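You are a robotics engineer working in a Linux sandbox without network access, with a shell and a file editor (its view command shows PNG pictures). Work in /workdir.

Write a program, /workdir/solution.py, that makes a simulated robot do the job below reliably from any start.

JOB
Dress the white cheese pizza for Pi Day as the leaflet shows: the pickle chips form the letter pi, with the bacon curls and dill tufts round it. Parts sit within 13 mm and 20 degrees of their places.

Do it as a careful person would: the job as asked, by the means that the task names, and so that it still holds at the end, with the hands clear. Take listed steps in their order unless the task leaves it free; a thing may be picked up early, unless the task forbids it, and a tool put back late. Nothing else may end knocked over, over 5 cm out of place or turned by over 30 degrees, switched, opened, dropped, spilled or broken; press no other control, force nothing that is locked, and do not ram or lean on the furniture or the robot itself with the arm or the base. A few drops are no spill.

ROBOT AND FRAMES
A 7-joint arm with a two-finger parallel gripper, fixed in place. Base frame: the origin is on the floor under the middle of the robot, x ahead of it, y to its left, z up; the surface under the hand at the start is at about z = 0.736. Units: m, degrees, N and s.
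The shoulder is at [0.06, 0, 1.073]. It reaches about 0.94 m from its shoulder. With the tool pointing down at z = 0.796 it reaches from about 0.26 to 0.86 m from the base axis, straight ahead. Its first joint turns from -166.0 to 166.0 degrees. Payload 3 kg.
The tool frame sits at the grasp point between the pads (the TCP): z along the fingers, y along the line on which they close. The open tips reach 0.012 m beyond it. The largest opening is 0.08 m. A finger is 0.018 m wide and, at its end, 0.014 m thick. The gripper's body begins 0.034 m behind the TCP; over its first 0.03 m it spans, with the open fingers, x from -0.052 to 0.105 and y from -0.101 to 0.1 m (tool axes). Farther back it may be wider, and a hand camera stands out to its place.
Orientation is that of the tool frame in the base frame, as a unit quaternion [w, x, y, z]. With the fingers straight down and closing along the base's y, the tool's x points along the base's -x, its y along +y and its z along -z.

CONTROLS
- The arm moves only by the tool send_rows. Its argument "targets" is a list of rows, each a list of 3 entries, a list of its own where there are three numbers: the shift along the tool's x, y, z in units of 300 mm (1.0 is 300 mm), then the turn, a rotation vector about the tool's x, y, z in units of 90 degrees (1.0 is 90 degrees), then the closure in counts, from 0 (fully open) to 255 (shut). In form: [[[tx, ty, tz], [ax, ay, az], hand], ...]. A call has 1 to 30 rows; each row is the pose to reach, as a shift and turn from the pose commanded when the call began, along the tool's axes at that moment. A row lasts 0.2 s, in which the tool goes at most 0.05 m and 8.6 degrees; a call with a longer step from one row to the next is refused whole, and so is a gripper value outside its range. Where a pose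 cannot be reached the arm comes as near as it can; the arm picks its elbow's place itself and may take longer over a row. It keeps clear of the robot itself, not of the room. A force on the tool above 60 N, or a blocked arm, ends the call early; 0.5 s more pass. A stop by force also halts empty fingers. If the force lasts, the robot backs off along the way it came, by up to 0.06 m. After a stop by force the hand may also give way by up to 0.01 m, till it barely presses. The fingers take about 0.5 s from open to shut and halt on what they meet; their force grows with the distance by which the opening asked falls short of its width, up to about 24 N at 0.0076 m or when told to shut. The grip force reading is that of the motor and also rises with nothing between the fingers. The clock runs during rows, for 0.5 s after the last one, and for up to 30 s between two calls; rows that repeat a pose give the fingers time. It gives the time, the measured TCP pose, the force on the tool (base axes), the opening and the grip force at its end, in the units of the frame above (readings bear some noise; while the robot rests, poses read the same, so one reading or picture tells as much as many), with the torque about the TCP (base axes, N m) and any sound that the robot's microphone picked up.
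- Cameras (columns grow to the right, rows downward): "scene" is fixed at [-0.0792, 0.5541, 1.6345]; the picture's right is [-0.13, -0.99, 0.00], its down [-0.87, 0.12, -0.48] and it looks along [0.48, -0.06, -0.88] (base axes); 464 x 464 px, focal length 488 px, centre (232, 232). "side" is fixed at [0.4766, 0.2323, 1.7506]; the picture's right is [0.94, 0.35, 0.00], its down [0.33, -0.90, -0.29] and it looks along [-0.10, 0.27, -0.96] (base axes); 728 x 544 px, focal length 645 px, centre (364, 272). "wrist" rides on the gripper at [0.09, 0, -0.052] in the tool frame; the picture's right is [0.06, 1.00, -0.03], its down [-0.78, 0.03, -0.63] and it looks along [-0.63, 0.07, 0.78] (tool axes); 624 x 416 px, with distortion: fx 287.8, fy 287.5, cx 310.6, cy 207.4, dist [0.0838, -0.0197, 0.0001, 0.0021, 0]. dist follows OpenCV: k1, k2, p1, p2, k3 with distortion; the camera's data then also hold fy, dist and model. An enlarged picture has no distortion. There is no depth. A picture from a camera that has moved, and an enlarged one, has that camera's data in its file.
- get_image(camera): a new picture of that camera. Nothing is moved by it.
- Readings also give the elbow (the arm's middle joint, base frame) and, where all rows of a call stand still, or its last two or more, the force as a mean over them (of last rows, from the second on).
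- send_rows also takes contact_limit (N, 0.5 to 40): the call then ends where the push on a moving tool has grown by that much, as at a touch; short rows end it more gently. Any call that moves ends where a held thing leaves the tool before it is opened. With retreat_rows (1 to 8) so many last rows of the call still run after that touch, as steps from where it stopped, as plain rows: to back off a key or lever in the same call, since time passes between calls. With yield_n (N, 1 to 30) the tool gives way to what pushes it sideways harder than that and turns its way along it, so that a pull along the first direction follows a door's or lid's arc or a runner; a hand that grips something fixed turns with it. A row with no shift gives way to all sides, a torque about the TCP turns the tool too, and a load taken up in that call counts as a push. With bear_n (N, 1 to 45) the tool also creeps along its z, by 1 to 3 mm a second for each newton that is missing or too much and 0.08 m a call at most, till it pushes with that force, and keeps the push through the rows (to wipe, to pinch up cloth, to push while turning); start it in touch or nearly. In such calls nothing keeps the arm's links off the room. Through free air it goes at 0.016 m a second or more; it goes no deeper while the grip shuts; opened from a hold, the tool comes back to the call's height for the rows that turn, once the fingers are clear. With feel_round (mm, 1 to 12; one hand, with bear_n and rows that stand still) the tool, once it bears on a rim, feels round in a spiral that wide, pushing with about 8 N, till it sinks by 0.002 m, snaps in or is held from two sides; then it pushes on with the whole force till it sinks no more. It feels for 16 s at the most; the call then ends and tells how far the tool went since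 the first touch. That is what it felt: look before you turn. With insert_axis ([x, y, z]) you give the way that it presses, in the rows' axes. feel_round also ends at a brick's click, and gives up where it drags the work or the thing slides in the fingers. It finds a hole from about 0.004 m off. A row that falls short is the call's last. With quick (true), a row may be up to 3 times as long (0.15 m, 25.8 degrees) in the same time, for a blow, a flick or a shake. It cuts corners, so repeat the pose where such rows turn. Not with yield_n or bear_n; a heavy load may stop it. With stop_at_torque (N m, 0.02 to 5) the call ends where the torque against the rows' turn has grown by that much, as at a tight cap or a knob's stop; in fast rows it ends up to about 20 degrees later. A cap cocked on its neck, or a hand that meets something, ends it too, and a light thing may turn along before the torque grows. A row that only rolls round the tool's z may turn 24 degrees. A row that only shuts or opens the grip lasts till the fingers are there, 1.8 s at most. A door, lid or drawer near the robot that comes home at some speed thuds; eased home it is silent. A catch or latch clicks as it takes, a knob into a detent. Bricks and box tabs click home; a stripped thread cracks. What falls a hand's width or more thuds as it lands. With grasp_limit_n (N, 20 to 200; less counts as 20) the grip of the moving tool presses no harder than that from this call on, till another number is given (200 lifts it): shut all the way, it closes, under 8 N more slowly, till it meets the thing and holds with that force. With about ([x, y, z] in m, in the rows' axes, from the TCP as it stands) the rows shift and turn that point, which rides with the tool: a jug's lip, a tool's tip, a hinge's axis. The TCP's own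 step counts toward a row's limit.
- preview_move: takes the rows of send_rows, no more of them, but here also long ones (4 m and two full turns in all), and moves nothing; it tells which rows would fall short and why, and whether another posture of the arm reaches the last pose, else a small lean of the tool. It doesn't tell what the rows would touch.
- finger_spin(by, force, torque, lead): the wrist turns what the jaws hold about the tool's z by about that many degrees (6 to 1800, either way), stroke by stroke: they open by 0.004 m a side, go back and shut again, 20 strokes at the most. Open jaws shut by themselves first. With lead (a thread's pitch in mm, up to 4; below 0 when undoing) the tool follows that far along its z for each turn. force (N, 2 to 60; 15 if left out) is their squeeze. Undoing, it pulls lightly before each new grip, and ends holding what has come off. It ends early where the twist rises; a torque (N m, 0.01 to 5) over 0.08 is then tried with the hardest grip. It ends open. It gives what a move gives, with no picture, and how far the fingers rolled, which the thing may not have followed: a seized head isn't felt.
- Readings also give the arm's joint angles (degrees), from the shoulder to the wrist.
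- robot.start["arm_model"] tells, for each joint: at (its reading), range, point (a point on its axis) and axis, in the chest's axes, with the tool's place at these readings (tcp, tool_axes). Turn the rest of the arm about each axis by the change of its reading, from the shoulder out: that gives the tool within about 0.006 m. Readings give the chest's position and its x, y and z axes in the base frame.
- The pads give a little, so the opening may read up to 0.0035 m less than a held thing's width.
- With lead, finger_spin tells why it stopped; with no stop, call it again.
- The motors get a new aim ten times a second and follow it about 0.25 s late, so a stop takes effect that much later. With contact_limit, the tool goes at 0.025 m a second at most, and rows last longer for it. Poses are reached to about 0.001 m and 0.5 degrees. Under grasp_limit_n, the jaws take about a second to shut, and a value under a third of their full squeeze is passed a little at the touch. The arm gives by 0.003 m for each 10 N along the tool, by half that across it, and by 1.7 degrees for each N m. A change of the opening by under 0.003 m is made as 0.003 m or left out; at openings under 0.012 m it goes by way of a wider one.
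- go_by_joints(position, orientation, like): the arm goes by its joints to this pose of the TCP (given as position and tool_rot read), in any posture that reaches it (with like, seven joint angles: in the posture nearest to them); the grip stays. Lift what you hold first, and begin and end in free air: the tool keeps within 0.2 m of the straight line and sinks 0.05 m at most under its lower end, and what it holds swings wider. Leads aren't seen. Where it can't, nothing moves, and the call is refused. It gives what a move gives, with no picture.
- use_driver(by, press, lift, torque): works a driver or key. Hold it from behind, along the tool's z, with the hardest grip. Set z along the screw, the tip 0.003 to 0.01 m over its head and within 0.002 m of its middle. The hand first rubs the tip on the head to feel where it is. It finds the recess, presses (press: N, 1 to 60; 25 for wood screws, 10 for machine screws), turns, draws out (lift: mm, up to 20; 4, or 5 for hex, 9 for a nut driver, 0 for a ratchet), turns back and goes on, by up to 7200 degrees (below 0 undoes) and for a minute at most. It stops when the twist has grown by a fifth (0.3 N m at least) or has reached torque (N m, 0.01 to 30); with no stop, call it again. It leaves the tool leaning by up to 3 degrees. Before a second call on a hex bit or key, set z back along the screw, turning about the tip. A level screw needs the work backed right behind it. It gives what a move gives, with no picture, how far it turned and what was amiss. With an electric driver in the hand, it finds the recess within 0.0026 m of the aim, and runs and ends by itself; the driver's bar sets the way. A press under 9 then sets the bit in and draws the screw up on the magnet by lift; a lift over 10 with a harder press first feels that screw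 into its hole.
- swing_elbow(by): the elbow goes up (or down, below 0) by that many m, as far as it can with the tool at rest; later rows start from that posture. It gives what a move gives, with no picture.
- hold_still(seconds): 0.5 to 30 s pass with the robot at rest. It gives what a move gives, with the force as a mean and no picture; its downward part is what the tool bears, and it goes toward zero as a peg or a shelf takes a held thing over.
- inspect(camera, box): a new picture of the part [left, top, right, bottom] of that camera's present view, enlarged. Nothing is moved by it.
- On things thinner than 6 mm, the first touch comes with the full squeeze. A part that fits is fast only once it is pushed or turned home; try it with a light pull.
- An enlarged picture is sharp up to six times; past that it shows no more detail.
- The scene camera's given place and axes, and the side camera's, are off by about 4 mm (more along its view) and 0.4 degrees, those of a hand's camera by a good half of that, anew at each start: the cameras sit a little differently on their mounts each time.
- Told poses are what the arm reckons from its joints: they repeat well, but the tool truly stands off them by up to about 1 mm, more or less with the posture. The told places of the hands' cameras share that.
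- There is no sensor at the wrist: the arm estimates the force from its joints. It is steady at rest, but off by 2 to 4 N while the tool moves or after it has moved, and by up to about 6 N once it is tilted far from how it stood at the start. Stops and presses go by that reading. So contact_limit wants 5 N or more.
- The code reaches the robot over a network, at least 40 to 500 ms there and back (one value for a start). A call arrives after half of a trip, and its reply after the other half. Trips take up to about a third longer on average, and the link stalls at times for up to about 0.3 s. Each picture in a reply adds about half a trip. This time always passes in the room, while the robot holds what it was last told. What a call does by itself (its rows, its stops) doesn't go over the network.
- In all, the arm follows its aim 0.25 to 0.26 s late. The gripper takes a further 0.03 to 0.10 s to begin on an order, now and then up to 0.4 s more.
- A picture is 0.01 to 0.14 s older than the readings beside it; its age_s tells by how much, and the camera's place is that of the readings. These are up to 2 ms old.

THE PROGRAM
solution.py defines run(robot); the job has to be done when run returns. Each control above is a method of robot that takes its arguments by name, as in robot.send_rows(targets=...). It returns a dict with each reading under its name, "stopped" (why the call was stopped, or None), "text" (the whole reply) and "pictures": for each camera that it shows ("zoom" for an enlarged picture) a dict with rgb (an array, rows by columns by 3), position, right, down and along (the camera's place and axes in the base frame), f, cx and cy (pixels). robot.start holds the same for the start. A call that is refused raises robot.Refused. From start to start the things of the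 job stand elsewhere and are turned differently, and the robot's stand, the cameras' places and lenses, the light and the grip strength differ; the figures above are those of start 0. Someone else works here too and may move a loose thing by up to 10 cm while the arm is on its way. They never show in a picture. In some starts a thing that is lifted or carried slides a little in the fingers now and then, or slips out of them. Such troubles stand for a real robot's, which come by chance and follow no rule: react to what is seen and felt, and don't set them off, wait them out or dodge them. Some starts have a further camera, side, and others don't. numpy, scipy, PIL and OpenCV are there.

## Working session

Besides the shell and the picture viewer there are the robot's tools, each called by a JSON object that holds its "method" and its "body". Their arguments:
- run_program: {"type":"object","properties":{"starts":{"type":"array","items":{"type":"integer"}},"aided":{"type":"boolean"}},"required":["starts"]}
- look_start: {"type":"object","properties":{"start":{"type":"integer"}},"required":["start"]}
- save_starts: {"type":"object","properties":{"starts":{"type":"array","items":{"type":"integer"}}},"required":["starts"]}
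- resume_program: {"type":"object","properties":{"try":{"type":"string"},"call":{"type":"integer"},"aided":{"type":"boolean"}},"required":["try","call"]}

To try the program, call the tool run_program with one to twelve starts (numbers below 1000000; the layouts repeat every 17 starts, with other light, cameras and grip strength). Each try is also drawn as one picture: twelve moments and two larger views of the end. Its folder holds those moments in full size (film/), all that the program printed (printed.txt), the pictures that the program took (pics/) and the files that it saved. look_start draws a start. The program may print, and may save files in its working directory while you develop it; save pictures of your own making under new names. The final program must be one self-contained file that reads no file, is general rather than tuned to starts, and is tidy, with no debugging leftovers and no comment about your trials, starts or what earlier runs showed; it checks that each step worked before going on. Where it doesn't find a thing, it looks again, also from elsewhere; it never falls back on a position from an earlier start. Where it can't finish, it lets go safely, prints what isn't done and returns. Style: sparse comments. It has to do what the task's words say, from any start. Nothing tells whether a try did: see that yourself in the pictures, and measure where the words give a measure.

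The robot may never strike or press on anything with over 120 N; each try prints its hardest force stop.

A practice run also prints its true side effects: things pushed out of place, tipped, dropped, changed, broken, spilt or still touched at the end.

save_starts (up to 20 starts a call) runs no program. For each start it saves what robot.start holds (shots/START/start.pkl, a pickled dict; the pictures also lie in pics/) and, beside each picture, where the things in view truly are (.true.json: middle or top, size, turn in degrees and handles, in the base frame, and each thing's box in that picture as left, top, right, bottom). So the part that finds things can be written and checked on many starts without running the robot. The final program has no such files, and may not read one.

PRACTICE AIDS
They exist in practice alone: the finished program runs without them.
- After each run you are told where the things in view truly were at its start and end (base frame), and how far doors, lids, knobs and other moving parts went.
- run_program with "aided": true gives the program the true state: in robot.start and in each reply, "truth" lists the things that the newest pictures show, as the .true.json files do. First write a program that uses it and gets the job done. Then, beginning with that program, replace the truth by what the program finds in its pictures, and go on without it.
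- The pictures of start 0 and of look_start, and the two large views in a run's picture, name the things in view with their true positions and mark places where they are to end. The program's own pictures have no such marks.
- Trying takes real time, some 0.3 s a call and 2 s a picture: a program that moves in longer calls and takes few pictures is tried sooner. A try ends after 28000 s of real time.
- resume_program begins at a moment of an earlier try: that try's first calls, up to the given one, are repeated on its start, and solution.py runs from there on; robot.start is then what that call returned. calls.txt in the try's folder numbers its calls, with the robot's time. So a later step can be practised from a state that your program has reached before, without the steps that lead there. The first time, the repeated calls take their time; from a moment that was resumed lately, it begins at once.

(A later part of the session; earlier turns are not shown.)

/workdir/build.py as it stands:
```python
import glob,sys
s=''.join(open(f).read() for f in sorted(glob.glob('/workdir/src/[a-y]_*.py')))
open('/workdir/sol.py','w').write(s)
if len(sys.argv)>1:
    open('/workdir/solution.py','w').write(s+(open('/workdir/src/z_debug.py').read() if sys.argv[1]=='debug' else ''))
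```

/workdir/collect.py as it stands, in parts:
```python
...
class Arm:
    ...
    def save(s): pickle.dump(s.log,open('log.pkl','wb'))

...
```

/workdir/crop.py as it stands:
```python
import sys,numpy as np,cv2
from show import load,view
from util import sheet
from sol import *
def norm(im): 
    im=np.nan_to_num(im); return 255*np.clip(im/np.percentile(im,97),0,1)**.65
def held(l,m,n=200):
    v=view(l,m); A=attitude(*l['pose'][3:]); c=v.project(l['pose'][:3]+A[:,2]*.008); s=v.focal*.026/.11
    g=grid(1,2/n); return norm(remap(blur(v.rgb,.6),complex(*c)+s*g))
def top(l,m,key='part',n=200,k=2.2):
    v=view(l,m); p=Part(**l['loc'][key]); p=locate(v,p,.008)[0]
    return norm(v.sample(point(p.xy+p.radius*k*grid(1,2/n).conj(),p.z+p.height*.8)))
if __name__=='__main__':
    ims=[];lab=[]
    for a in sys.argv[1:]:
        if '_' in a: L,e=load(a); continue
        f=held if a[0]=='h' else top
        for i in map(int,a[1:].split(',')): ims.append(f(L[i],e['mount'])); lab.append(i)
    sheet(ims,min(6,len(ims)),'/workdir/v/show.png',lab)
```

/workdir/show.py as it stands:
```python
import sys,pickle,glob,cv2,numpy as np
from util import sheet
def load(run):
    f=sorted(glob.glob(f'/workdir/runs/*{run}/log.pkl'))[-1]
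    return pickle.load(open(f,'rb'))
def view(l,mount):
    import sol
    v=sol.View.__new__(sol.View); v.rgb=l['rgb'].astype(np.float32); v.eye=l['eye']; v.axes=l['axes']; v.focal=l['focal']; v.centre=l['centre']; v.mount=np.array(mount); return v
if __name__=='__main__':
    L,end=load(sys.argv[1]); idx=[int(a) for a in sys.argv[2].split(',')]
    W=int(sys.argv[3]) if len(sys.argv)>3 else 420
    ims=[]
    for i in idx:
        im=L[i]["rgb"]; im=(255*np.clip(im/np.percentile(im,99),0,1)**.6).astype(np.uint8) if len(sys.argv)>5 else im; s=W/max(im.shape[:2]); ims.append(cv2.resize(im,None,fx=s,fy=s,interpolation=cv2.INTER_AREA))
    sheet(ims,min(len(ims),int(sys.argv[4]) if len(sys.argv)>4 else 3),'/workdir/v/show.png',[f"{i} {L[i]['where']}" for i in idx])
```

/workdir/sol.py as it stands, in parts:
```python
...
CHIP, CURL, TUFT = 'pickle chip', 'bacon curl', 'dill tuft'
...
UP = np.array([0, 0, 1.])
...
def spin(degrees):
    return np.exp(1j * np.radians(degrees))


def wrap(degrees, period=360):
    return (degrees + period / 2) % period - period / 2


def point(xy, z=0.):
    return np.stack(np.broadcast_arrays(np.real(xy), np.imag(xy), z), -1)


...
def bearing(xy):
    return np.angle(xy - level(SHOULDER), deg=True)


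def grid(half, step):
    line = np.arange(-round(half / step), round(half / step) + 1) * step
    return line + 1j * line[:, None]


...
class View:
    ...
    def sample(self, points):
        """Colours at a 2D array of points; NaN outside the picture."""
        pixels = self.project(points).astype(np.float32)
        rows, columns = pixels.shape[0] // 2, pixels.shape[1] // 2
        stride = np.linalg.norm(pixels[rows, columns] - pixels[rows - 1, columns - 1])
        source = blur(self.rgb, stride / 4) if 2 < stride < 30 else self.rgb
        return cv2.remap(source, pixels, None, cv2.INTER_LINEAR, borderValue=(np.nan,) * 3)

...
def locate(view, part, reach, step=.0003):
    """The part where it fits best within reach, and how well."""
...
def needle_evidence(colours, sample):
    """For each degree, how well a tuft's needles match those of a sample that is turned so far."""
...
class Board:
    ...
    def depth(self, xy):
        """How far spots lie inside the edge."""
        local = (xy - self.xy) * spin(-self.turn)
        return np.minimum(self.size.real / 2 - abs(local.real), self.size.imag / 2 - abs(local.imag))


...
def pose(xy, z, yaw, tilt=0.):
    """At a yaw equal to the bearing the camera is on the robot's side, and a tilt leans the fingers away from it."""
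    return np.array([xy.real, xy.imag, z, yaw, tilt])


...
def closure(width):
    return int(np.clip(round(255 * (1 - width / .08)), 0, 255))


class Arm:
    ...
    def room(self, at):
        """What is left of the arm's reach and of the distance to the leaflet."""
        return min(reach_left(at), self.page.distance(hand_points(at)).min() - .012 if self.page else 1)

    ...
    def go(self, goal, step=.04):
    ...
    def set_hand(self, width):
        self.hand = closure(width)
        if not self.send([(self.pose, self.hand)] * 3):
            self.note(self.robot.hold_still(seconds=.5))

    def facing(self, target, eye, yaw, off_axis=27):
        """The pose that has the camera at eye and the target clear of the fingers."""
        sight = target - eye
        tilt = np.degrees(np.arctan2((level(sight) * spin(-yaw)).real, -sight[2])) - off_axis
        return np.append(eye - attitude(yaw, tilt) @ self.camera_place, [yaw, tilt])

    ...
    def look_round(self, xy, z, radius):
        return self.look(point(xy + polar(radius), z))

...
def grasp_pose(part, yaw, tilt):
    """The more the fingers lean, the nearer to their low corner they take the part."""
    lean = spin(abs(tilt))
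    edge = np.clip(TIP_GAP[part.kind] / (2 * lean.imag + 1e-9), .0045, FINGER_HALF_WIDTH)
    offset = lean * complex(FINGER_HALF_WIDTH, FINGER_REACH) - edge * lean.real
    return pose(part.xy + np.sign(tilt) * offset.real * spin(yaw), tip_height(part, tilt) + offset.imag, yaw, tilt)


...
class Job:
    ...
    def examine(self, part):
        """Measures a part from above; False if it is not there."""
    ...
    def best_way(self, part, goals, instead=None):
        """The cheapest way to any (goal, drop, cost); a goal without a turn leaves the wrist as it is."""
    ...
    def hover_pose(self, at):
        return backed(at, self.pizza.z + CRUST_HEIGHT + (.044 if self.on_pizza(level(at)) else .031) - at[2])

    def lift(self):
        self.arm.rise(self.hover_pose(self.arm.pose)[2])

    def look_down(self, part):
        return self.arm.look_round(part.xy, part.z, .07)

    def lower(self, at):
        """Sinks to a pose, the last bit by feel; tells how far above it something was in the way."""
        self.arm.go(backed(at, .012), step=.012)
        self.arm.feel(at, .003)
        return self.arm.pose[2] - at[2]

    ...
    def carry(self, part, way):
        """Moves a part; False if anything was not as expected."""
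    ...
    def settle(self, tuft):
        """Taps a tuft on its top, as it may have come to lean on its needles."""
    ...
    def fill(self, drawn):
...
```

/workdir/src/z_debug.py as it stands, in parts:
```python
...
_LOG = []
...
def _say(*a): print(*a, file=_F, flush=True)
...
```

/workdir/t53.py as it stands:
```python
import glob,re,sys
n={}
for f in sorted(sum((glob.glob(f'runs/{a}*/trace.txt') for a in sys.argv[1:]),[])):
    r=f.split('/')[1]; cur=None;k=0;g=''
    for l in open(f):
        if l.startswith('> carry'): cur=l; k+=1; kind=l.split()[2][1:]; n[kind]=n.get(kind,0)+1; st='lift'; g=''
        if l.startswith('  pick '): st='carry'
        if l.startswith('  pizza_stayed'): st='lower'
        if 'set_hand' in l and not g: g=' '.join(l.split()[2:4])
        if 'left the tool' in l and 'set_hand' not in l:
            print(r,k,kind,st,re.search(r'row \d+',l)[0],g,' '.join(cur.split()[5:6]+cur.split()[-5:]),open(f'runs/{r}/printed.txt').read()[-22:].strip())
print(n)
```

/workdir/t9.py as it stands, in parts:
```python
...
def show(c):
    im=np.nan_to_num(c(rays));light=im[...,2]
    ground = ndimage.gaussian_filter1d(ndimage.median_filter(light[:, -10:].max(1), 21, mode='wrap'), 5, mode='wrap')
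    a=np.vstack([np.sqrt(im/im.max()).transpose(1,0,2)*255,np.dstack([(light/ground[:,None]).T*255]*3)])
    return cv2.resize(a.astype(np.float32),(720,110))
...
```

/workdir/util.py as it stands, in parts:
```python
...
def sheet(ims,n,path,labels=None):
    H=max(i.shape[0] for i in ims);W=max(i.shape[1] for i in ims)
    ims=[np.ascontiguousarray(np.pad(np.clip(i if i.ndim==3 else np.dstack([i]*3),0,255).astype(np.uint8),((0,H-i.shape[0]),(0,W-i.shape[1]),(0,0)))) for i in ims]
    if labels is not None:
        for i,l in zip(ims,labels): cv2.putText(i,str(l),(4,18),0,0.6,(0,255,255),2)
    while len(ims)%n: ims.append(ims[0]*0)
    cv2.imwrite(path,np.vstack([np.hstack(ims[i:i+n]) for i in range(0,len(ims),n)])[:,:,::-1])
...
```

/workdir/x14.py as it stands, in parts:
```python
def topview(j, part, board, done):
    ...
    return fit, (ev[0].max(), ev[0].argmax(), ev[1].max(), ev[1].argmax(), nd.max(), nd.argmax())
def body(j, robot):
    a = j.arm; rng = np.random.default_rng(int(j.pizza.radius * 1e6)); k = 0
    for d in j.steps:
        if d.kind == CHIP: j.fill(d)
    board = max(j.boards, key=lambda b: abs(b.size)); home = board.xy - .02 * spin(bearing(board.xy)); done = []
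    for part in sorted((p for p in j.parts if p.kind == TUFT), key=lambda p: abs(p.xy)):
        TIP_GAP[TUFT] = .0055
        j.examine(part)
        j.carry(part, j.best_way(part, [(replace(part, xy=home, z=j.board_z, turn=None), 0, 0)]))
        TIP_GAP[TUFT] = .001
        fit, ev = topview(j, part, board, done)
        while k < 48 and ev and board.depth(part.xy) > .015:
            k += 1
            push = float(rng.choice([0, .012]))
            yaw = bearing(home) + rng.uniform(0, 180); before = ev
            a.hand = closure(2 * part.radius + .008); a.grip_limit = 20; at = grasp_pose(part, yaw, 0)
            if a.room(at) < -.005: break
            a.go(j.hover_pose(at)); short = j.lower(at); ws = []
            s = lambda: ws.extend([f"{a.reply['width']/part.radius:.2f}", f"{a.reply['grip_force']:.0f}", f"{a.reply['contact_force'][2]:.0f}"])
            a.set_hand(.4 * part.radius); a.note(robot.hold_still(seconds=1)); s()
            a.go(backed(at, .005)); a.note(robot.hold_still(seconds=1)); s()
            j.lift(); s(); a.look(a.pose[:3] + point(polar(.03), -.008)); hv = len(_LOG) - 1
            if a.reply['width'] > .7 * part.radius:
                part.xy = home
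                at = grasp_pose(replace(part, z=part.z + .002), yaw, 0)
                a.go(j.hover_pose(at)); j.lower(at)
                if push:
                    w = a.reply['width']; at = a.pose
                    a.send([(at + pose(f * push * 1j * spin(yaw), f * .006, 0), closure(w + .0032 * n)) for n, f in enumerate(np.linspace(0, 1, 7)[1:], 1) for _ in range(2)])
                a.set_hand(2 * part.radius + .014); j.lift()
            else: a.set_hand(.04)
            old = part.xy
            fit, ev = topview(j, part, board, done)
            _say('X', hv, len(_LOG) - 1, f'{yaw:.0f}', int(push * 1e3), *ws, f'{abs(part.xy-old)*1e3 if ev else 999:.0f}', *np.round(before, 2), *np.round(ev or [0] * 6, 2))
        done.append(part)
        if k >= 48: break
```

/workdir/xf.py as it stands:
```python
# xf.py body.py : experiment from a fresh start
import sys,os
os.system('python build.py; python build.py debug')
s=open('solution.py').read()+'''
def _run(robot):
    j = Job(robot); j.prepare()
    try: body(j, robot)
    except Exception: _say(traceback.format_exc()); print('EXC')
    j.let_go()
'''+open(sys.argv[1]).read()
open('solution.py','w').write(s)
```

```bash
cd /workdir && python build.py clean; cat > t71.py <<'E'
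import glob,sys,numpy as np
def st(e): return 'U' if e[4]>.5 else 'l' if e[4]>.36 else 'D' if e[2]>e[0]+.03 else '?'
for f in sorted(glob.glob(f'runs/{sys.argv[1]}*/trace.txt')):
    t=open(f).read(); out=[]
    for l in t.split('\n'):
        if l.startswith('X'):
            v=list(map(float,l.split()[1:]))
            out.append(f"{int(v[1])}:{st(v[14:20])}{'p' if v[3] else ''} {v[4]:.1f}/{v[6]:.0f}>{v[10]:.1f} {v[13]:.0f} {st(v[20:26])}")
    print(f,'; '.join(out))
    if 'Traceback' in t: i=t.index('Traceback'); print(t[i-600:i]); print(t[i:].split('\n\n')[0][-250:])
E
python t71.py 072
```

```text
runs/072_start86/trace.txt 103:Up 0.4/-0>0.4 56 U; 106:Up 1.4/2>1.4 22 D; 109:Dp 1.6/3>1.6 4 D; 112:D 1.5/1>1.5 2 D; 115:Dp 1.7/4>0.7 14 ?; 120:?p 0.5/2>0.5 181 D; 130:Up 1.0/2>1.0 19 D; 133:Dp 1.7/1>1.5 9 D; 136:D 1.7/2>1.7 1 D; 141:Dp 0.4/-0>0.4 54 U; 144:U 1.7/1>1.7 2 U; 149:Up 0.4/2>0.4 206 U; 159:Up 0.3/1>0.3 11 D; 162:Dp 1.7/2>0.7 10 D; 165:Dp 1.6/3>1.6 5 U; 168:U 1.7/0>1.7 4 U; 171:Up 1.7/-0>1.7 4 U; 174:Up 1.7/1>1.7 19 U; 177:Up 1.7/2>1.7 3 U; 181:Up 0.5/2>0.5 33 D; 184:D 1.7/3>1.0 8 D; 187:Dp 1.7/2>1.7 16 D; 190:D 1.7/4>1.7 1 D; 193:D 1.7/3>1.7 1 D; 196:D 1.7/4>1.7 1 D; 199:D 1.7/3>1.7 2 D; 202:D 1.7/2>1.7 1 D; 205:Dp 1.4/1>1.4 5 U; 209:Up 0.3/0>0.3 31 ?; 212:?p 1.8/1>1.8 11 U; 216:Up 0.4/1>0.4 39 U; 219:Up 1.5/1>1.5 15 U; 223:U 0.9/1>0.5 30 D; 226:D 1.0/0>1.0 15 D; 229:Dp 1.7/3>1.7 3 D; 232:Dp 1.5/4>1.1 18 U; 236:Up 0.7/2>0.7 22 ?; 239:? 1.7/2>1.7 7 D; 242:D 1.7/4>1.4 7 D; 245:D 1.5/6>1.0 16 U; 250:U 0.5/1>0.5 53 D; 253:Dp 1.7/1>1.4 20 D; 256:D 1.7/4>1.7 2 D; 259:D 1.7/2>1.7 1 D; 262:Dp 1.8/3>1.5 24 D; 265:D 1.7/1>1.7 2 D; 268:Dp 1.7/1>1.7 3 D; 271:Dp 1.7/4>1.4 8 U
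runs/072_start90/trace.txt 87:U 1.0/-0>1.0 7 U; 90:Up 1.4/1>1.4 14 U; 93:U 1.5/-0>1.5 12 ?; 96:? 1.4/-1>1.0 19 D; 99:D 1.7/3>0.4 2 D; 102:D 1.7/1>1.7 2 D
 ] -> -0.0003
    #365 set_hand w39.8/39.2 f0.0 F[0. 0. 0.] q[  51   61   32   80  -38   49 -105]  
    locate[topview] V102 fit 0.76 off 0.3+0.3j
    fringe 0.36@167/0.73
    n0.34@233
X 100 102 200 0 1.72 18 1 1.72 18 -1 1.72 17 -1 2 0.37 173.0 0.73 162.0 0.34 239.0 0.36 167.0 0.73 156.0 0.34 233.0
  lower  [  0.2382   0.6952   0.7544 152.6567   0.    ] -> -0.0001
    #373 set_hand w9.7/5.0 f14.0 F[-3. -4. 17.] q[ 56  58  26  81 -30  47 -61]  
    #376 go w8.3/5.0 f12.8 F[-2. -1. 23.] q[ 56  58  26  80 -30  48 -62]  
    #377 go w8.3/5.0 f12.0 F[-2. -1. 23.] q[ 56  59  26  80 -30  48 -62]  

ution.py", line 1558, in body
    a.go(backed(at, .005)); a.note(robot.hold_still(seconds=1)); s()
    ~~~~^^^^^^^^^^^^^^^^^^
  File "solution.py", line 704, in go
    raise Trouble('the hand met something')
<run_path>.Trouble: the hand met something
runs/072_start94/trace.txt 85:Up 0.5/0>0.5 70 ?; 90:? 1.1/-0>1.1 33 ?; 94:? 0.5/1>0.5 45 U; 97:Up 1.8/1>1.8 19 U; 100:U 1.8/1>1.8 1 U; 103:Up 1.8/1>1.8 18 U; 106:Up 0.5/-1>0.5 10 D; 109:Dp 1.6/9>1.6 2 D; 112:Dp 1.7/5>0.4 1 D; 115:Dp 1.8/2>1.8 18 D; 118:Dp 1.8/6>0.4 22 D; 123:Dp 1.7/7>0.5 112 D; 128:Dp 0.4/1>0.4 153 ?; 138:U 1.8/0>1.8 2 U; 141:U 1.8/1>1.8 2 U; 144:Up 1.2/0>1.2 10 U; 147:U 1.5/-0>1.5 6 U; 150:Up 1.6/0>1.6 5 U; 154:U 0.5/0>0.5 58 U; 157:U 1.2/-1>1.1 3 D; 160:D 1.6/2>1.6 6 U; 163:Up 1.8/-0>1.1 11 l; 166:lp 1.8/1>1.8 18 U; 169:U 1.8/1>1.8 4 U; 172:Up 1.6/1>1.6 2 U; 175:Up 1.7/-1>1.7 12 U; 179:U 0.5/0>0.5 35 D; 182:Dp 1.7/4>0.9 22 D; 185:D 1.8/7>0.4 1 D; 189:Dp 1.3/11>0.7 33 U; 192:U 1.8/2>1.8 2 U; 195:Up 0.5/2>0.5 21 D
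0 0.71 48.0 0.4 298.0 0.44 57.0 0.24 15.0
    #814 feel w31.7/30.4 f0.1 F[ 3. -1.  1.] q[  46   45   24  107  -30   34 -118] ODD ["stopped in row 5: the force on the tool changed by as much as was asked; the commanded pose now lies on the row's line, as far along as the tool got
  lower  [  0.2798   0.5838   0.7596 206.8692   0.    ] -> -0.0003
    #815 set_hand w19.4/4.4 f17.7 F[-2. -1.  8.] q[  46   45   24  107  -30   34 -118]  
    #817 go w7.6/4.4 f15.1 F[-1.  2. 14.] q[  45   44   24  107  -30   35 -118]  
    #818 go w7.6/4.4 f14.9 F[-1.  3. 23.] q[  45   44   24  107  -30   34 -118]  

ution.py", line 1558, in body
    a.go(backed(at, .005)); a.note(robot.hold_still(seconds=1)); s()
    ~~~~^^^^^^^^^^^^^^^^^^
  File "solution.py", line 704, in go
    raise Trouble('the hand met something')
<run_path>.Trouble: the hand met something
```

```bash
cd /workdir && cat > t72.py <<'E'
import glob,sys,numpy as np
rows=[]
for f in sorted(glob.glob(f'runs/072*/trace.txt')):
    for l in open(f):
        if l.startswith('X'):
            v=list(map(float,l.split()[1:])); e=v[14:20]
            if e[4]<.4 and e[2]>e[0]+.03: rows.append((round((v[2]+e[3])%180),round((v[2]-e[3])%180),e[2],v[4],v[10],f[-12:-10],int(v[0])-1))
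print(' '.join(f'{r[1]}:{r[2]:.2f}:{r[4]:.1f}' for r in sorted(rows,key=lambda r:r[1])))
E
python t72.py; cat > t73.py <<'E'
from crop import *
L,e=load('072_start86'); idx=[106,109,112,115,120,130,133,136,159,162,181,184,187,190,193,209,223,226,236,239,242,250,256,262]
sheet([top(L[i],e['mount'],n=150,k=1.5) for i in idx],8,'v/show.png',idx)
E
python t73.py
```

```text
4:0.72:1.4 6:0.71:1.4 20:0.62:1.6 21:0.26:0.4 38:0.73:1.7 38:0.62:1.8 44:0.73:1.7 44:0.73:1.7 53:0.60:0.4 57:0.75:1.5 57:0.65:1.6 60:0.71:0.7 62:0.72:1.7 74:0.74:1.7 77:0.68:1.7 79:0.73:1.7 84:0.72:0.7 88:0.65:1.0 95:0.64:0.4 97:0.73:0.4 106:0.53:1.7 108:0.54:1.6 112:0.71:1.0 114:0.72:1.5 117:0.47:1.0 131:0.62:1.5 132:0.77:1.7 138:0.62:1.7 141:0.52:0.4 147:0.49:0.5 150:0.70:1.7 154:0.63:0.7 157:0.71:1.4 157:0.73:1.7 158:0.42:1.6 166:0.72:1.1 169:0.64:0.4 171:0.63:0.9 176:0.73:1.4 179:0.63:1.7
```

View /workdir/v/show.png

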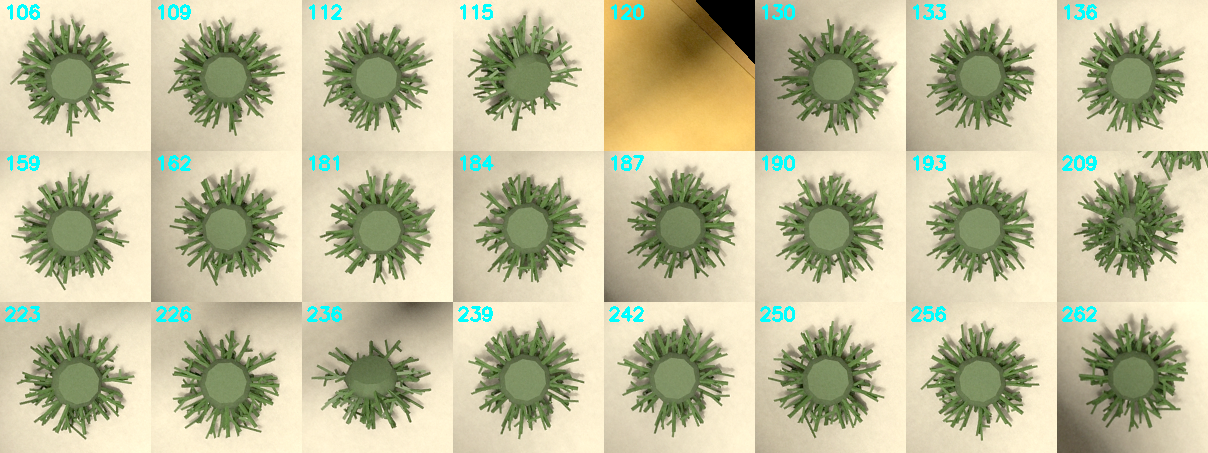

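```bash
cd /workdir && python - <<'E'
s=open('x14.py').read(); s=s[:s.index('def body')]
s+='''def body(j, robot):
    a = j.arm; rng = np.random.default_rng(int(j.pizza.radius * 1e6)); k = 0
    for d in j.steps:
        if d.kind == CHIP: j.fill(d)
    board = max(j.boards, key=lambda b: abs(b.size)); home = board.xy - .02 * spin(bearing(board.xy)); done = []
    for part in sorted((p for p in j.parts if p.kind == TUFT), key=lambda p: abs(p.xy)):
        j.examine(part)
        j.carry(part, j.best_way(part, [(replace(part, xy=home, z=j.board_z, turn=None), 0, 0)]))
        fit, ev = topview(j, part, board, done)
        while k < 40 and ev and board.depth(part.xy) > .015:
            k += 1; before = ev
            tilt, shift = float(rng.choice([-42, -48])), float(rng.choice([0, .003]))
            flank = ev[5] + 44.5 if ev[4] > .42 else ev[3] - 44.5 if ev[2] > ev[0] else ev[1] + 44.5
            yaw = max((y for y in flank + 180 * np.arange(-4, 4) if -60 < y - bearing(home) < 190), key=lambda y: min(a.room(grasp_pose(part, y, 18)), .01) + y * 1e-6)
            a.hand = closure(2 * part.radius + .008); a.grip_limit = 200
            a.go(j.hover_pose(grasp_pose(part, yaw, 18)))
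            part.xy = locate(j.look_down(part), part, .008)[0].xy
            at = grasp_pose(part, yaw, 18) - pose(shift * spin(yaw), 0, 0); j.lower(at); ws = []
            s = lambda: ws.extend([f"{a.reply['width']/part.radius:.2f}", f"{a.reply['grip_force']:.0f}", f"{a.reply['contact_force'][2]:.0f}"])
            a.set_hand(1.6 * part.radius); j.lift()
            to = bearing(home) + 170; part.xy = home
            end = grasp_pose(part, to, tilt); end[2] += .001 + .002 * (tilt < -45)
            begin = end + pose(-.03 * spin(to), .008, 0)
            a.go(begin + pose(0j, .04, 0), step=.03); a.go(begin, step=.012); s()
            a.go((begin + end) / 2, step=.003); s()
            a.go(end, step=.003); s()
            a.set_hand(2 * part.radius + .008); j.lift()
            fit, ev = topview(j, part, board, done)
            _say('X', -tilt, len(_LOG) - 1, f'{yaw:.0f}', int(shift * 1e3), *ws, f'{abs(part.xy-home)*1e3 if ev else 999:.0f}', *np.round(before, 2), *np.round(ev or [0] * 6, 2))
        done.append(part)
        if k >= 40: break
'''
open('x15.py','w').write(s)
E
cat > t71.py <<'E'
import glob,sys,numpy as np
def st(e): return 'U' if e[4]>.5 else 'D' if e[2]>e[0]+.1 else 'l' if e[4]>.36 else '?'
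for f in sorted(glob.glob(f'runs/{sys.argv[1]}*/trace.txt')):
    t=open(f).read(); out=[]
    for l in t.split('\n'):
        if l.startswith('X'):
            v=list(map(float,l.split()[1:]))
            out.append(f"{st(v[14:20])}{st(v[20:26])} {v[0]:.0f}{'s' if v[3] else ''} {v[5]:.0f},{v[8]:.0f},{v[11]:.0f}"+(f' {v[13]:.0f}mm' if v[13]>25 else ''))
    print(f,'; '.join(out))
    if 'Traceback' in t: i=t.index('Traceback'); print(t[i-400:i]); print(t[i:].split('\n\n')[0][-150:])
E
python xf.py x15.py
```

```text
(no output)
```

{"method": "run_program", "body": {"starts": [86,90,94], "aided": true}}

```text
start 86: the program ran to its end; ended at 1620 s after 995 calls; force stops 0; side effects: none; picture: runs/073_start86/film.png
truly, at the start (base frame, m): pickle chip middle [0.249, 0.598, 0.759], turned -31.0 degrees; pickle chip middle [0.204, 0.628, 0.759], turned -78.0 degrees; pickle chip middle [0.161, 0.659, 0.759], turned 161.0 degrees; pickle chip middle [0.122, 0.691, 0.759], turned -132.0 degrees; pickle chip middle [0.281, 0.643, 0.759], turned 107.0 degrees; pickle chip middle [0.238, 0.671, 0.759], turned -39.0 degrees; pickle chip middle [0.194, 0.702, 0.759], turned -16.0 degrees; pickle chip middle [0.152, 0.737, 0.759], turned 167.0 degrees; pickle chip middle [0.313, 0.685, 0.759], turned -135.0 degrees; pickle chip middle [0.271, 0.716, 0.759], turned 150.0 degrees; pickle chip middle [0.226, 0.745, 0.759], turned -35.0 degrees; pickle chip middle [0.183, 0.778, 0.759], turned -99.0 degrees; pickle chip middle [0.344, 0.727, 0.759], turned -163.0 degrees; bacon curl middle [0.595, 0.25, 0.762], turned -27.0 degrees; bacon curl middle [0.635, 0.25, 0.762], turned -61.0 degrees; bacon curl middle [0.705, 0.317, 0.762],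 turned 167.0 degrees
truly, at the end (base frame, m): pickle chip middle [0.491, 0.585, 0.779], turned -96.0 degrees; pickle chip middle [0.515, 0.562, 0.779], turned -92.0 degrees; pickle chip middle [0.397, 0.454, 0.779], turned 83.0 degrees; pickle chip middle [0.42, 0.549, 0.779], turned -95.0 degrees; pickle chip middle [0.41, 0.483, 0.779], turned 86.0 degrees; pickle chip middle [0.447, 0.539, 0.779], turned -95.0 degrees; pickle chip middle [0.505, 0.503, 0.779], turned -91.0 degrees; pickle chip middle [0.499, 0.442, 0.779], turned 84.0 degrees; pickle chip middle [0.503, 0.472, 0.779], turned -98.0 degrees; pickle chip middle [0.509, 0.533, 0.779], turned 85.0 degrees; pickle chip middle [0.471, 0.48, 0.779], turned -94.0 degrees; pickle chip middle [0.442, 0.482, 0.779], turned -94.0 degrees; pickle chip middle [0.479, 0.533, 0.779], turned -95.0 degrees; bacon curl middle [0.595, 0.25, 0.762], turned -27.0 degrees; bacon curl middle [0.635, 0.25, 0.762], turned -61.0 degrees; bacon curl middle [0.705, 0.317, 0.762], turned 167.0 degrees

start 90: the program ran to its end; ended at 1385 s after 841 calls; force stops 0; side effects: none; picture: runs/073_start90/film.png
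truly, at the start (base frame, m): pickle chip middle [0.27, 0.586, 0.745], turned -28.0 degrees; pickle chip middle [0.215, 0.619, 0.745], turned -75.0 degrees; pickle chip middle [0.164, 0.652, 0.745], turned 164.0 degrees; pickle chip middle [0.116, 0.687, 0.745], turned -129.0 degrees; pickle chip middle [0.304, 0.64, 0.745], turned 110.0 degrees; pickle chip middle [0.253, 0.671, 0.745], turned -36.0 degrees; pickle chip middle [0.2, 0.704, 0.745], turned -13.0 degrees; pickle chip middle [0.149, 0.742, 0.745], turned 170.0 degrees; pickle chip middle [0.339, 0.692, 0.745], turned -132.0 degrees; pickle chip middle [0.288, 0.725, 0.745], turned 153.0 degrees; pickle chip middle [0.234, 0.756, 0.745], turned -32.0 degrees; pickle chip middle [0.182, 0.792, 0.745], turned -96.0 degrees; pickle chip middle [0.373, 0.742, 0.745], turned -160.0 degrees; bacon curl middle [0.665, 0.337, 0.747], turned -137.0 degrees; bacon curl middle [0.716, 0.375, 0.747], turned 151.0 degrees; bacon curl middle [0.785, 0.417, 0.747], turned -129.0 degrees
truly, at the end (base frame, m): pickle chip middle [0.425, 0.584, 0.765], turned -15.0 degrees; pickle chip middle [0.451, 0.603, 0.765], turned -12.0 degrees; pickle chip middle [0.544, 0.461, 0.765], turned 164.0 degrees; pickle chip middle [0.575, 0.566, 0.765], turned 166.0 degrees; pickle chip middle [0.519, 0.481, 0.765], turned 164.0 degrees; pickle chip middle [0.511, 0.582, 0.765], turned -15.0 degrees; pickle chip middle [0.544, 0.575, 0.765], turned -14.0 degrees; pickle chip middle [0.482, 0.592, 0.765], turned 165.0 degrees; pickle chip middle [0.338, 0.69, 0.754], turned -123.0 degrees; pickle chip middle [0.474, 0.56, 0.765], turned 165.0 degrees; pickle chip middle [0.463, 0.529, 0.765], turned -10.0 degrees; pickle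 chip middle [0.449, 0.502, 0.765], turned 166.0 degrees; pickle chip middle [0.531, 0.544, 0.765], turned 164.0 degrees; bacon curl middle [0.665, 0.337, 0.747], turned -137.0 degrees; bacon curl middle [0.716, 0.375, 0.747], turned 151.0 degrees; bacon curl middle [0.785, 0.417, 0.747], turned -129.0 degrees
EXC

start 94: the program ran to its end; ended at 458 s after 311 calls; force stops 0; side effects: pi dill is still touched; picture: runs/073_start94/film.png
truly, at the start (base frame, m): pickle chip middle [0.283, 0.511, 0.751], turned -41.0 degrees; pickle chip middle [0.243, 0.55, 0.751], turned -89.0 degrees; pickle chip middle [0.207, 0.588, 0.751], turned 151.0 degrees; pickle chip middle [0.173, 0.628, 0.751], turned -142.0 degrees; pickle chip middle [0.323, 0.55, 0.751], turned 96.0 degrees; pickle chip middle [0.285, 0.586, 0.751], turned -49.0 degrees; pickle chip middle [0.247, 0.625, 0.751], turned -27.0 degrees; pickle chip middle [0.212, 0.668, 0.751], turned 156.0 degrees; pickle chip middle [0.363, 0.586, 0.751], turned -145.0 degrees; pickle chip middle [0.327, 0.625, 0.751], turned 140.0 degrees; pickle chip middle [0.287, 0.663, 0.751], turned -46.0 degrees; pickle chip middle [0.25, 0.703, 0.751], turned -110.0 degrees; pickle chip middle [0.402, 0.622, 0.751], turned -173.0 degrees; bacon curl middle [0.751, 0.191, 0.753], turned 19.0 degrees; bacon curl middle [0.778, 0.285, 0.753], turned 137.0 degrees; bacon curl middle [0.773, 0.324, 0.753], turned -8.0 degrees
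truly, at the end (base frame, m): pickle chip middle [0.635, 0.504, 0.77], turned -108.0 degrees; pickle chip middle [0.651, 0.475, 0.77], turned -106.0 degrees; pickle chip middle [0.52, 0.399, 0.77], turned 69.0 degrees; pickle chip middle [0.585, 0.469, 0.77], turned -108.0 degrees; pickle chip middle [0.538, 0.423, 0.77], turned 73.0 degrees; pickle chip middle [0.56, 0.484, 0.77], turned -110.0 degrees; pickle chip middle [0.622, 0.394, 0.77], turned -109.0 degrees; pickle chip middle [0.595, 0.407, 0.77], turned -108.0 degrees; pickle chip middle [0.631, 0.423, 0.77], turned -107.0 degrees; pickle chip middle [0.64, 0.449, 0.77], turned 72.0 degrees; pickle chip middle [0.612, 0.366, 0.77], turned -109.0 degrees; pickle chip middle [0.567, 0.416, 0.77], turned -107.0 degrees; pickle chip middle [0.612, 0.456, 0.77], turned 69.0 degrees; bacon curl middle [0.751, 0.191, 0.753], turned 19.0 degrees; bacon curl middle [0.778, 0.285, 0.753], turned 137.0 degrees; bacon curl middle [0.773, 0.324, 0.753], turned -8.0 degrees
EXC
```

```bash
cd /workdir && python build.py clean; python t71.py 073
```

```text
runs/073_start86/trace.txt U? 48s 0,0,0 105mm; ?? 42s 3,3,3; ?U 48s 0,0,0 47mm; UU 48 8,8,9; UU 42s 0,0,0; Ul 42 9,10,9; lU 48s 0,0,0 66mm; UU 42s 10,10,10; Ul 48 8,8,8; l? 48s 0,0,0; ?D 48 0,0,0; DD 48 8,8,8; D? 42s 10,10,10; ?U 48 0,0,0; U? 42s 6,6,7; ?? 42s 0,0,0; ?? 42s 0,0,0 33mm; ?? 42s 0,0,0 100mm; ?? 48s 0,0,0; ?? 42 0,0,0; ?? 42 0,0,0 34mm; ?? 48 0,0,0; ?? 42 0,0,0; ?? 48 0,0,0 27mm; ?? 48s 0,0,0; ?? 48s 0,0,0 99mm; ?? 48s 0,0,0; ?? 48s 0,0,0 98mm; ?? 42 0,0,0 33mm; ?? 48 0,0,0; ?D 42s 0,0,0 33mm; D? 42 0,0,0; ?? 42 0,0,0 34mm; ?? 42 0,0,0; ?? 42s 0,0,0; ?? 48s 0,0,0 30mm; ?? 42 0,0,0; ?? 48s 0,0,0; ?? 42 0,0,0; ?? 42s 0,0,0 32mm
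runs/073_start90/trace.txt UU 42s 4,4,4; UU 48 5,4,4; UU 48 6,5,5; UU 42 6,6,6; UU 42s 6,6,5; UU 48s 4,4,5; UU 42 6,5,6; UU 48s 4,4,5; UU 42s 0,0,0; UU 48s 7,6,7; U? 48 4,4,4; ?U 48 0,1,0; UU 48 5,5,5; UU 48s 6,7,6; U? 48s 0,0,0 33mm; ?? 42s 0,0,0 33mm; ?? 42 0,0,0 35mm; ?? 48s 0,0,0 134mm; UU 42s 5,5,6; UU 48s 6,6,6; UU 42s 5,6,5; UU 42s 6,7,4; UU 48s 6,6,6; UU 42 6,7,7; UD 42 4,4,4; DU 48s 0,0,0 50mm; U? 42s 6,6,5
.6+1.5j
  lower  [ 0.2429  0.7057  0.7564 72.5    18.    ] -> 0.0002
    #826 set_hand w20.4/20.1 f0.1 F[-0.  0.  0.] q[116  69 -48  88  74  37 -36]  
    #831 go w20.3/20.1 f0.0 F[ 1.  6. 10.] q[  90   58  -12  106   12  -29 -170]  
    #832 go w20.3/20.1 f0.0 F[ 2.  7. 19.] q[  90   58  -12  106   12  -30 -171]  
    #833 go w20.4/20.1 f0.1 F[ 2.  3. 17.] q[  90   58  -13  106   12  -29 -170]  


    ~~~~^^^^^^^^^^^^^^^^
  File "solution.py", line 704, in go
    raise Trouble('the hand met something')
<run_path>.Trouble: the hand met something
runs/073_start94/trace.txt UU 48 0,0,0 51mm
27  119   -2  -33 -150] ODD ['out of reach, approached as far as the arm can: row 1 (row 1: joint 6 at its end (1 is at the shoulder); short by 0.004 m and 0.0 degrees)']
    #299 go w19.8/17.9 f10.1 F[ 1. -0.  0.] q[  96   54  -27  118   -2  -33 -150] ODD ['out of reach, approached as far as the arm can: row 1 (row 1: joint 6 at its end (1 is at the shoulder); short by 0.008 m and 1.0 degrees)']

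  File "solution.py", line 706, in go
    raise Trouble('the arm did not get where it had to')
<run_path>.Trouble: the arm did not get where it had to
```

```bash
cd /workdir && python t53.py 072 073; grep -n -A32 -m1 'left the tool' runs/073_start90/trace.txt | cut -c1-170 | grep -v 'locate\|lower'; grep -c '> carry  <chip' runs/073_start90/trace.txt; grep 'survey' runs/073_start90/trace.txt | cut -c1-60
```

```text
072_start86 17 tuft carry row 7 w20.6/19.1 f8.0 t319> c0.6 y2>58 tilt0 drop0 @788s 
072_start90 16 tuft carry row 3 w22.0/20.1 f4.3 t149> c0.4 y14>66 tilt0 drop0 @364s EXC
072_start94 4 chip carry row 7 w23.4/22.9 f3.2 t95> c2.0 y94>70 tilt0 drop0 @127s EXC
072_start94 14 tuft carry row 3 w20.2/17.9 f9.9 t185> c0.6 y48>104 tilt0 drop0 @333s EXC
072_start94 14 tuft carry row 3 w20.2/17.9 f9.9 t185> c0.6 y48>104 tilt0 drop0 @333s EXC
072_start94 14 tuft carry row 5 w20.2/17.9 f9.9 t185> c0.6 y48>104 tilt0 drop0 @333s EXC
072_start94 15 tuft carry row 3 w19.8/17.9 f11.3 t136> c2.1 y-1>52 tilt7 drop0 @667s EXC
072_start94 15 tuft carry row 4 w19.8/17.9 f11.3 t136> c2.1 y-1>52 tilt7 drop0 @667s EXC
073_start86 14 tuft carry row 5 w20.6/19.1 f9.5 t150> c0.6 y16>74 tilt0 drop0 @399s 
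073_start86 14 tuft carry row 12 w20.6/19.1 f9.5 t150> c0.6 y16>74 tilt0 drop0 @399s 
073_start90 16 tuft carry row 5 w22.0/20.1 f6.4 t148> c0.6 y14>66 tilt0 drop0 @530s EXC
073_start90 16 tuft carry row 7 w22.0/20.1 f6.4 t148> c0.6 y14>66 tilt0 drop0 @530s EXC
073_start94 15 tuft carry row 9 w20.2/17.9 f10.5 t185> c0.6 y48>104 tilt0 drop0 @366s EXC
{'chip': 84, 'tuft': 10}
281:    #501 go w20.4/20.1 f0.0 F[-0.  1. -2.] q[113  55 -39  98  54  27 -17] ODD ['stopped in row 5: the held thing left the tool; the commanded pose is now the measured
282-    #507 set_hand w33.5/33.3 f0.0 F[-0.  2. -1.] q[  96   58  -25  106  -16  -21 -139]  
284-    fringe 0.74@201/0.35
285-    n0.66@201
286-X 42.0 182 62 3 1.61 0 1 1.61 0 0 1.61 0 -1 15 0.68 197.0 0.34 310.0 0.68 197.0 0.74 201.0 0.35 190.0 0.66 201.0
289-    #516 set_hand w22.0/20.1 f6.9 F[2. 0. 1.] q[  78   67   -6   57    9   75 -174]  
290-    #522 set_hand w33.0/33.3 f0.0 F[-1.  3. -0.] q[  90   58  -13  106   10  -29 -170]  
292-    fringe 0.69@197/0.33
293-    n0.70@197
294-X 48.0 185 246 3 1.74 7 0 1.74 6 -1 1.74 7 1 13 0.74 201.0 0.35 190.0 0.66 201.0 0.69 197.0 0.33 309.0 0.7 197.0
297-    #531 set_hand w22.1/20.1 f4.7 F[-0.  0. -0.] q[115  67 -45  90  68  33 -21]  
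298-    #537 set_hand w33.0/33.3 f0.0 F[-1.  3. -0.] q[  97   60  -24  107    0  -29 -153]  
299-    #538 go w33.0/33.3 f0.0 F[-0.  3. -1.] q[ 104   49  -28  122   -2  -33 -151] ODD ['out of reach, approached as far as the arm can: row 8 (row 8: joint 6 at its en
301-    fringe 0.37@18/0.38
302-    n0.24@98
303-X 48.0 188 62 0 1.74 4 1 1.74 4 0 1.74 4 0 13 0.69 197.0 0.33 309.0 0.7 197.0 0.37 18.0 0.38 138.0 0.24 98.0
306-    #547 set_hand w19.7/20.1 f0.3 F[-0.  0. -0.] q[102  59 -31  88  62  32 -58]  
307-    #553 set_hand w33.7/33.3 f0.0 F[ 0.  2. -1.] q[ 100   61  -27  107   -2  -29 -148]  
309-    fringe 0.71@106/0.37
310-    n0.67@106
311-X 48.0 191 94 0 1.56 0 -0 1.56 1 -0 1.56 0 1 12 0.37 18.0 0.38 138.0 0.24 98.0 0.71 106.0 0.37 218.0 0.67 106.0
15
  survey  -> None parts [13, 3, 3] unknown 19 boards 2 mount
  survey  -> None parts [13, 3, 3] unknown 6 boards 2 mount 
  survey  -> None parts [12, 3, 3] unknown 6 boards 2 mount 
  survey  -> None parts [12, 3, 3] unknown 6 boards 2 mount 
  survey  -> None parts [12, 3, 3] unknown 6 boards 2 mount 
  survey  -> None parts [12, 3, 3] unknown 6 boards 2 mount 
```

```bash
cd /workdir && python - <<'E'
from crop import *
L,e=load('073_start90')
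idx=[i for i,l in enumerate(L) if l['rgb'] is not None and i>30 and l['where'] in('survey','measure_pizza','<listcomp>')]
ims=[];lab=[]
for i in idx:
    im=view(L[i],e['mount']).sample(point(.338+.69j+grid(.05,.0005).conj(),.754))
    if np.isfinite(im).mean()>.8: ims.append(norm(im)); lab.append(i)
print(lab, e['pizza'], e['boards'], [ (t['centre'],t.get('tilt')) for t in e['truth'] if abs(t['centre'][1]-.69)<.01])
sheet(ims[-5:],5,'v/show.png',lab[-5:])
E
```

```text
[55, 57, 58, 60, 61, 63, 64, 98, 100, 101, 103, 104, 106, 107, 115, 117, 118, 120, 121, 123, 124, 132, 134, 135, 137, 138, 140, 141] {'xy': np.complex128(0.5006+0.5407000000000001j), 'z': np.float64(0.7611), 'radius': np.float64(0.15155250436313988), 'turn': 344.0} [{'xy': np.complex128(0.24425411046946943+0.7144220164045629j), 'size': (0.26065875244140624+0.247678955078125j), 'turn': 56.611488342285156, 'white': array([180.87793, 176.42998, 162.51978], dtype=float32)}, {'xy': np.complex128(0.751124486026076+0.3504771565702219j), 'size': (0.21296937561035156+0.14725027465820312j), 'turn': 27.1981258392334, 'white': array([173.64282, 169.7476 , 154.59596], dtype=float32)}] [([0.338, 0.69, 0.754], 90)]
```

View /workdir/v/show.png

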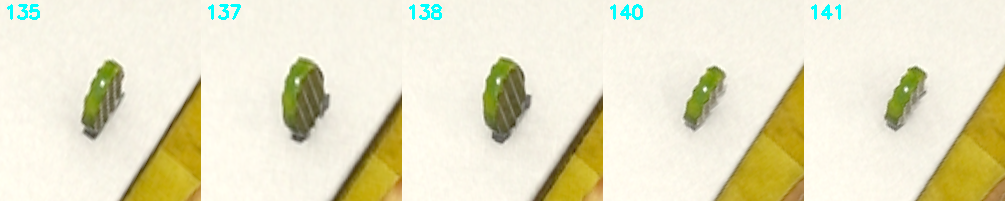

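```bash
cd /workdir && awk '/> carry/{c=$0} /carry  -> False/{print NR, c}' runs/073_start90/trace.txt | cut -c1-150; n=$(awk '/> carry/{m=NR} /carry  -> False/{print m; exit}' runs/073_start90/trace.txt); sed -n "$n,+13p" runs/073_start90/trace.txt | cut -c1-130; echo; for f in runs/06[34]*/trace.txt runs/07[23]*/trace.txt; do awk -v f=${f:5:11} '/> carry/{c=$3" "$(NF-2)" "$NF;p=""} /^  pick /{p=$NF} /carry  -> False/{printf "%s %s pick=%s; ", f,c,p}' $f; done
```

```text
101 > carry  <chip 0.3400,0.6923 z0.7415 t47> <chip 0.4816,0.5932 z0.7611 t344> c1.1 y226>163 tilt0 drop0 @206s
> carry  <chip 0.3400,0.6923 z0.7415 t47> <chip 0.4816,0.5932 z0.7611 t344> c1.1 y226>163 tilt0 drop0 @206s
    locate[pick] V48 fit 0.89 off -0.3-0.3j
  lower  [  0.3397   0.692    0.7565 225.9797   0.    ] -> -0.0001
    #144 set_hand w25.5/25.4 f0.1 F[ 0. -0.  0.] q[  44   68   36   69  -42   55 -140]  
    locate[pick] V49 fit 0.39 off -3.6-4.8j
  pick  <chip 0.3400,0.6923 z0.7415 t47> 225.9797 0 -> True
  pizza_stayed  V50 0.4816+0.5932j -> True
  lower  [  0.4816   0.5932   0.7776 162.9797   0.    ] -> -0.0003
    #151 set_hand w32.5/32.0 f0.2 F[0. 0. 1.] q[ 35  59  27  78 -30  50 -93]  
    locate[carry] V51 fit 0.24 off -8.7+8.1j
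> examine  <chip 0.4816,0.5932 z0.7611 tNone> @225s
    locate[examine] V54 fit 0.25 off -11.7+1.2j
  examine  -> False
  carry  -> False

063_start86 <tuft tilt0 @515s pick=False; 064_start88 <chip tilt0 @348s pick=False; 064_start94 <chip tilt0 @289s pick=False; 064_start94 <tuft tilt0 @606s pick=True; 064_start94 <tuft tilt0 @746s pick=False; 064_start94 <tuft tilt0 @962s pick=False; 064_start94 <tuft tilt0 @1112s pick=False; 072_start86 <chip tilt0 @140s pick=True; 073_start90 <chip tilt0 @206s pick=True; 073_start94 <chip tilt0 @290s pick=False; 
```

```bash
cd /workdir && python - <<'E'
s=open('x14.py').read(); s=s[:s.index('def body')]
s+='''def quick(j, part, board, done):
    a = j.arm; a.hand = 0
    a.go(a.facing(part.middle, part.middle + .17 * UP, float(np.clip(a.pose[3], bearing(part.xy) + 90, bearing(part.xy) + 175)), 14))
    v = a.look_round(part.xy, part.z, .036); seen, fit = locate(v, part, .012); _LOG[-2]['rgb'] = None
    if fit > .5:
        nd = needle_evidence(lambda s: v.sample(point(seen.xy + part.radius * s, part.z + .5 * part.height)), j.plan.first_tuft)
        if nd.max() > .5: part.xy = seen.xy; _LOG[-1]['rgb'] = None; return (0, 0, 0, 0, nd.max(), nd.argmax())
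    return topview(j, part, board, done)[1]
def body(j, robot):
    a = j.arm; rng = np.random.default_rng(int(j.pizza.radius * 1e6)); k = 0
    for d in j.steps:
        if d.kind == CHIP: j.fill(d)
    board = max(j.boards, key=lambda b: abs(b.size)); out = spin(bearing(board.xy)); done = []
    for part, home in zip(sorted((p for p in j.parts if p.kind == TUFT), key=lambda p: abs(p.xy)), board.xy + out * np.array([-.04 + .055j, -.04 - .055j, -.02])):
        j.examine(part)
        j.carry(part, j.best_way(part, [(replace(part, xy=home, z=j.board_z, turn=None), 0, 0)]))
        ev = quick(j, part, board, done)
        while k < 210 and ev and board.depth(part.xy) > .012:
            if ev[4] < .45:
                j.settle(part); ev = quick(j, part, board, done)
                if not ev or ev[4] < .45: break
            ratio = (1.6, 1.64, 1.68)[k % 3]; k += 1; d = rng.uniform(42.5, 46.5)
            yaw = float(rng.choice([y for y in ev[5] + d + 180 * np.arange(-4, 4) if -60 < y - bearing(home) < 195]))
            half = int(round((yaw - ev[5] - d) / 180)) % 2
            a.hand = closure(2 * part.radius + .008); a.grip_limit = 200
            a.go(j.hover_pose(grasp_pose(part, yaw, 0))); old = part.xy
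            part.xy = locate(j.look_down(part), part, .008)[0].xy; e = (part.xy - old) * spin(-yaw + 180 * half) * 1e3
            j.lower(grasp_pose(part, yaw, 0)); ws = []
            s = lambda: ws.append(a.reply['grip_force'])
            a.set_hand(ratio * part.radius); s(); w = a.reply['width'] / part.radius; j.lift(); s()
            to = float(np.clip(yaw + rng.uniform(-120, 120), bearing(home) - 60, bearing(home) + 190))
            at = grasp_pose(replace(part, xy=home, z=part.z + .0015), to, 0)
            a.go(j.hover_pose(at) + pose(-.03 * out, .01, 0), step=.03); a.go(j.hover_pose(at), step=.03); j.lower(at); s()
            a.set_hand(2 * part.radius + .004); j.lift(); part.xy = home; expect = ev[5] + to - yaw
            ev = quick(j, part, board, done)
            _say('X', len(_LOG) - 1, ratio, f'{d:.1f} {half} {e.real:.1f} {e.imag:.1f} {w:.3f}', *ws, f'{abs(part.xy-home)*1e3:.1f} {wrap(ev[5] - expect):.0f} {ev[4]:.2f} {ev[2]:.2f}' if ev else '99 0 0 0')
        done.append(part)
        if k >= 210: break
'''
open('x16.py','w').write(s)
E
cat > t74.py <<'E'
import glob,sys,numpy as np
A=[]
for f in sorted(glob.glob(f'runs/{sys.argv[1]}*/trace.txt')):
    v=np.array([list(map(float,l.split()[1:])) for l in open(f) if l.startswith('X')])
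    if not len(v): print(f,'none'); continue
    A.append(v); s=f[5:-10]
    for r in np.unique(v[:,1]):
        x=v[v[:,1]==r]; bad=(x[:,10]>7)|(abs(x[:,11])>14)|(x[:,12]<.45)
        s+=f' | {r} n{len(x)} F{np.median(x[:,7]):.1f} nogrip{(x[:,7]<1).sum()} lost{((x[:,7]>=1)&(x[:,9]<.7)&bad).sum()} bad{bad.sum()} flip{((x[:,13]>.5)|(x[:,10]==99)).sum()}'
    print(s)
np.save('x16.npy',np.vstack(A))
E
python xf.py x16.py
```

```text
(no output)
```

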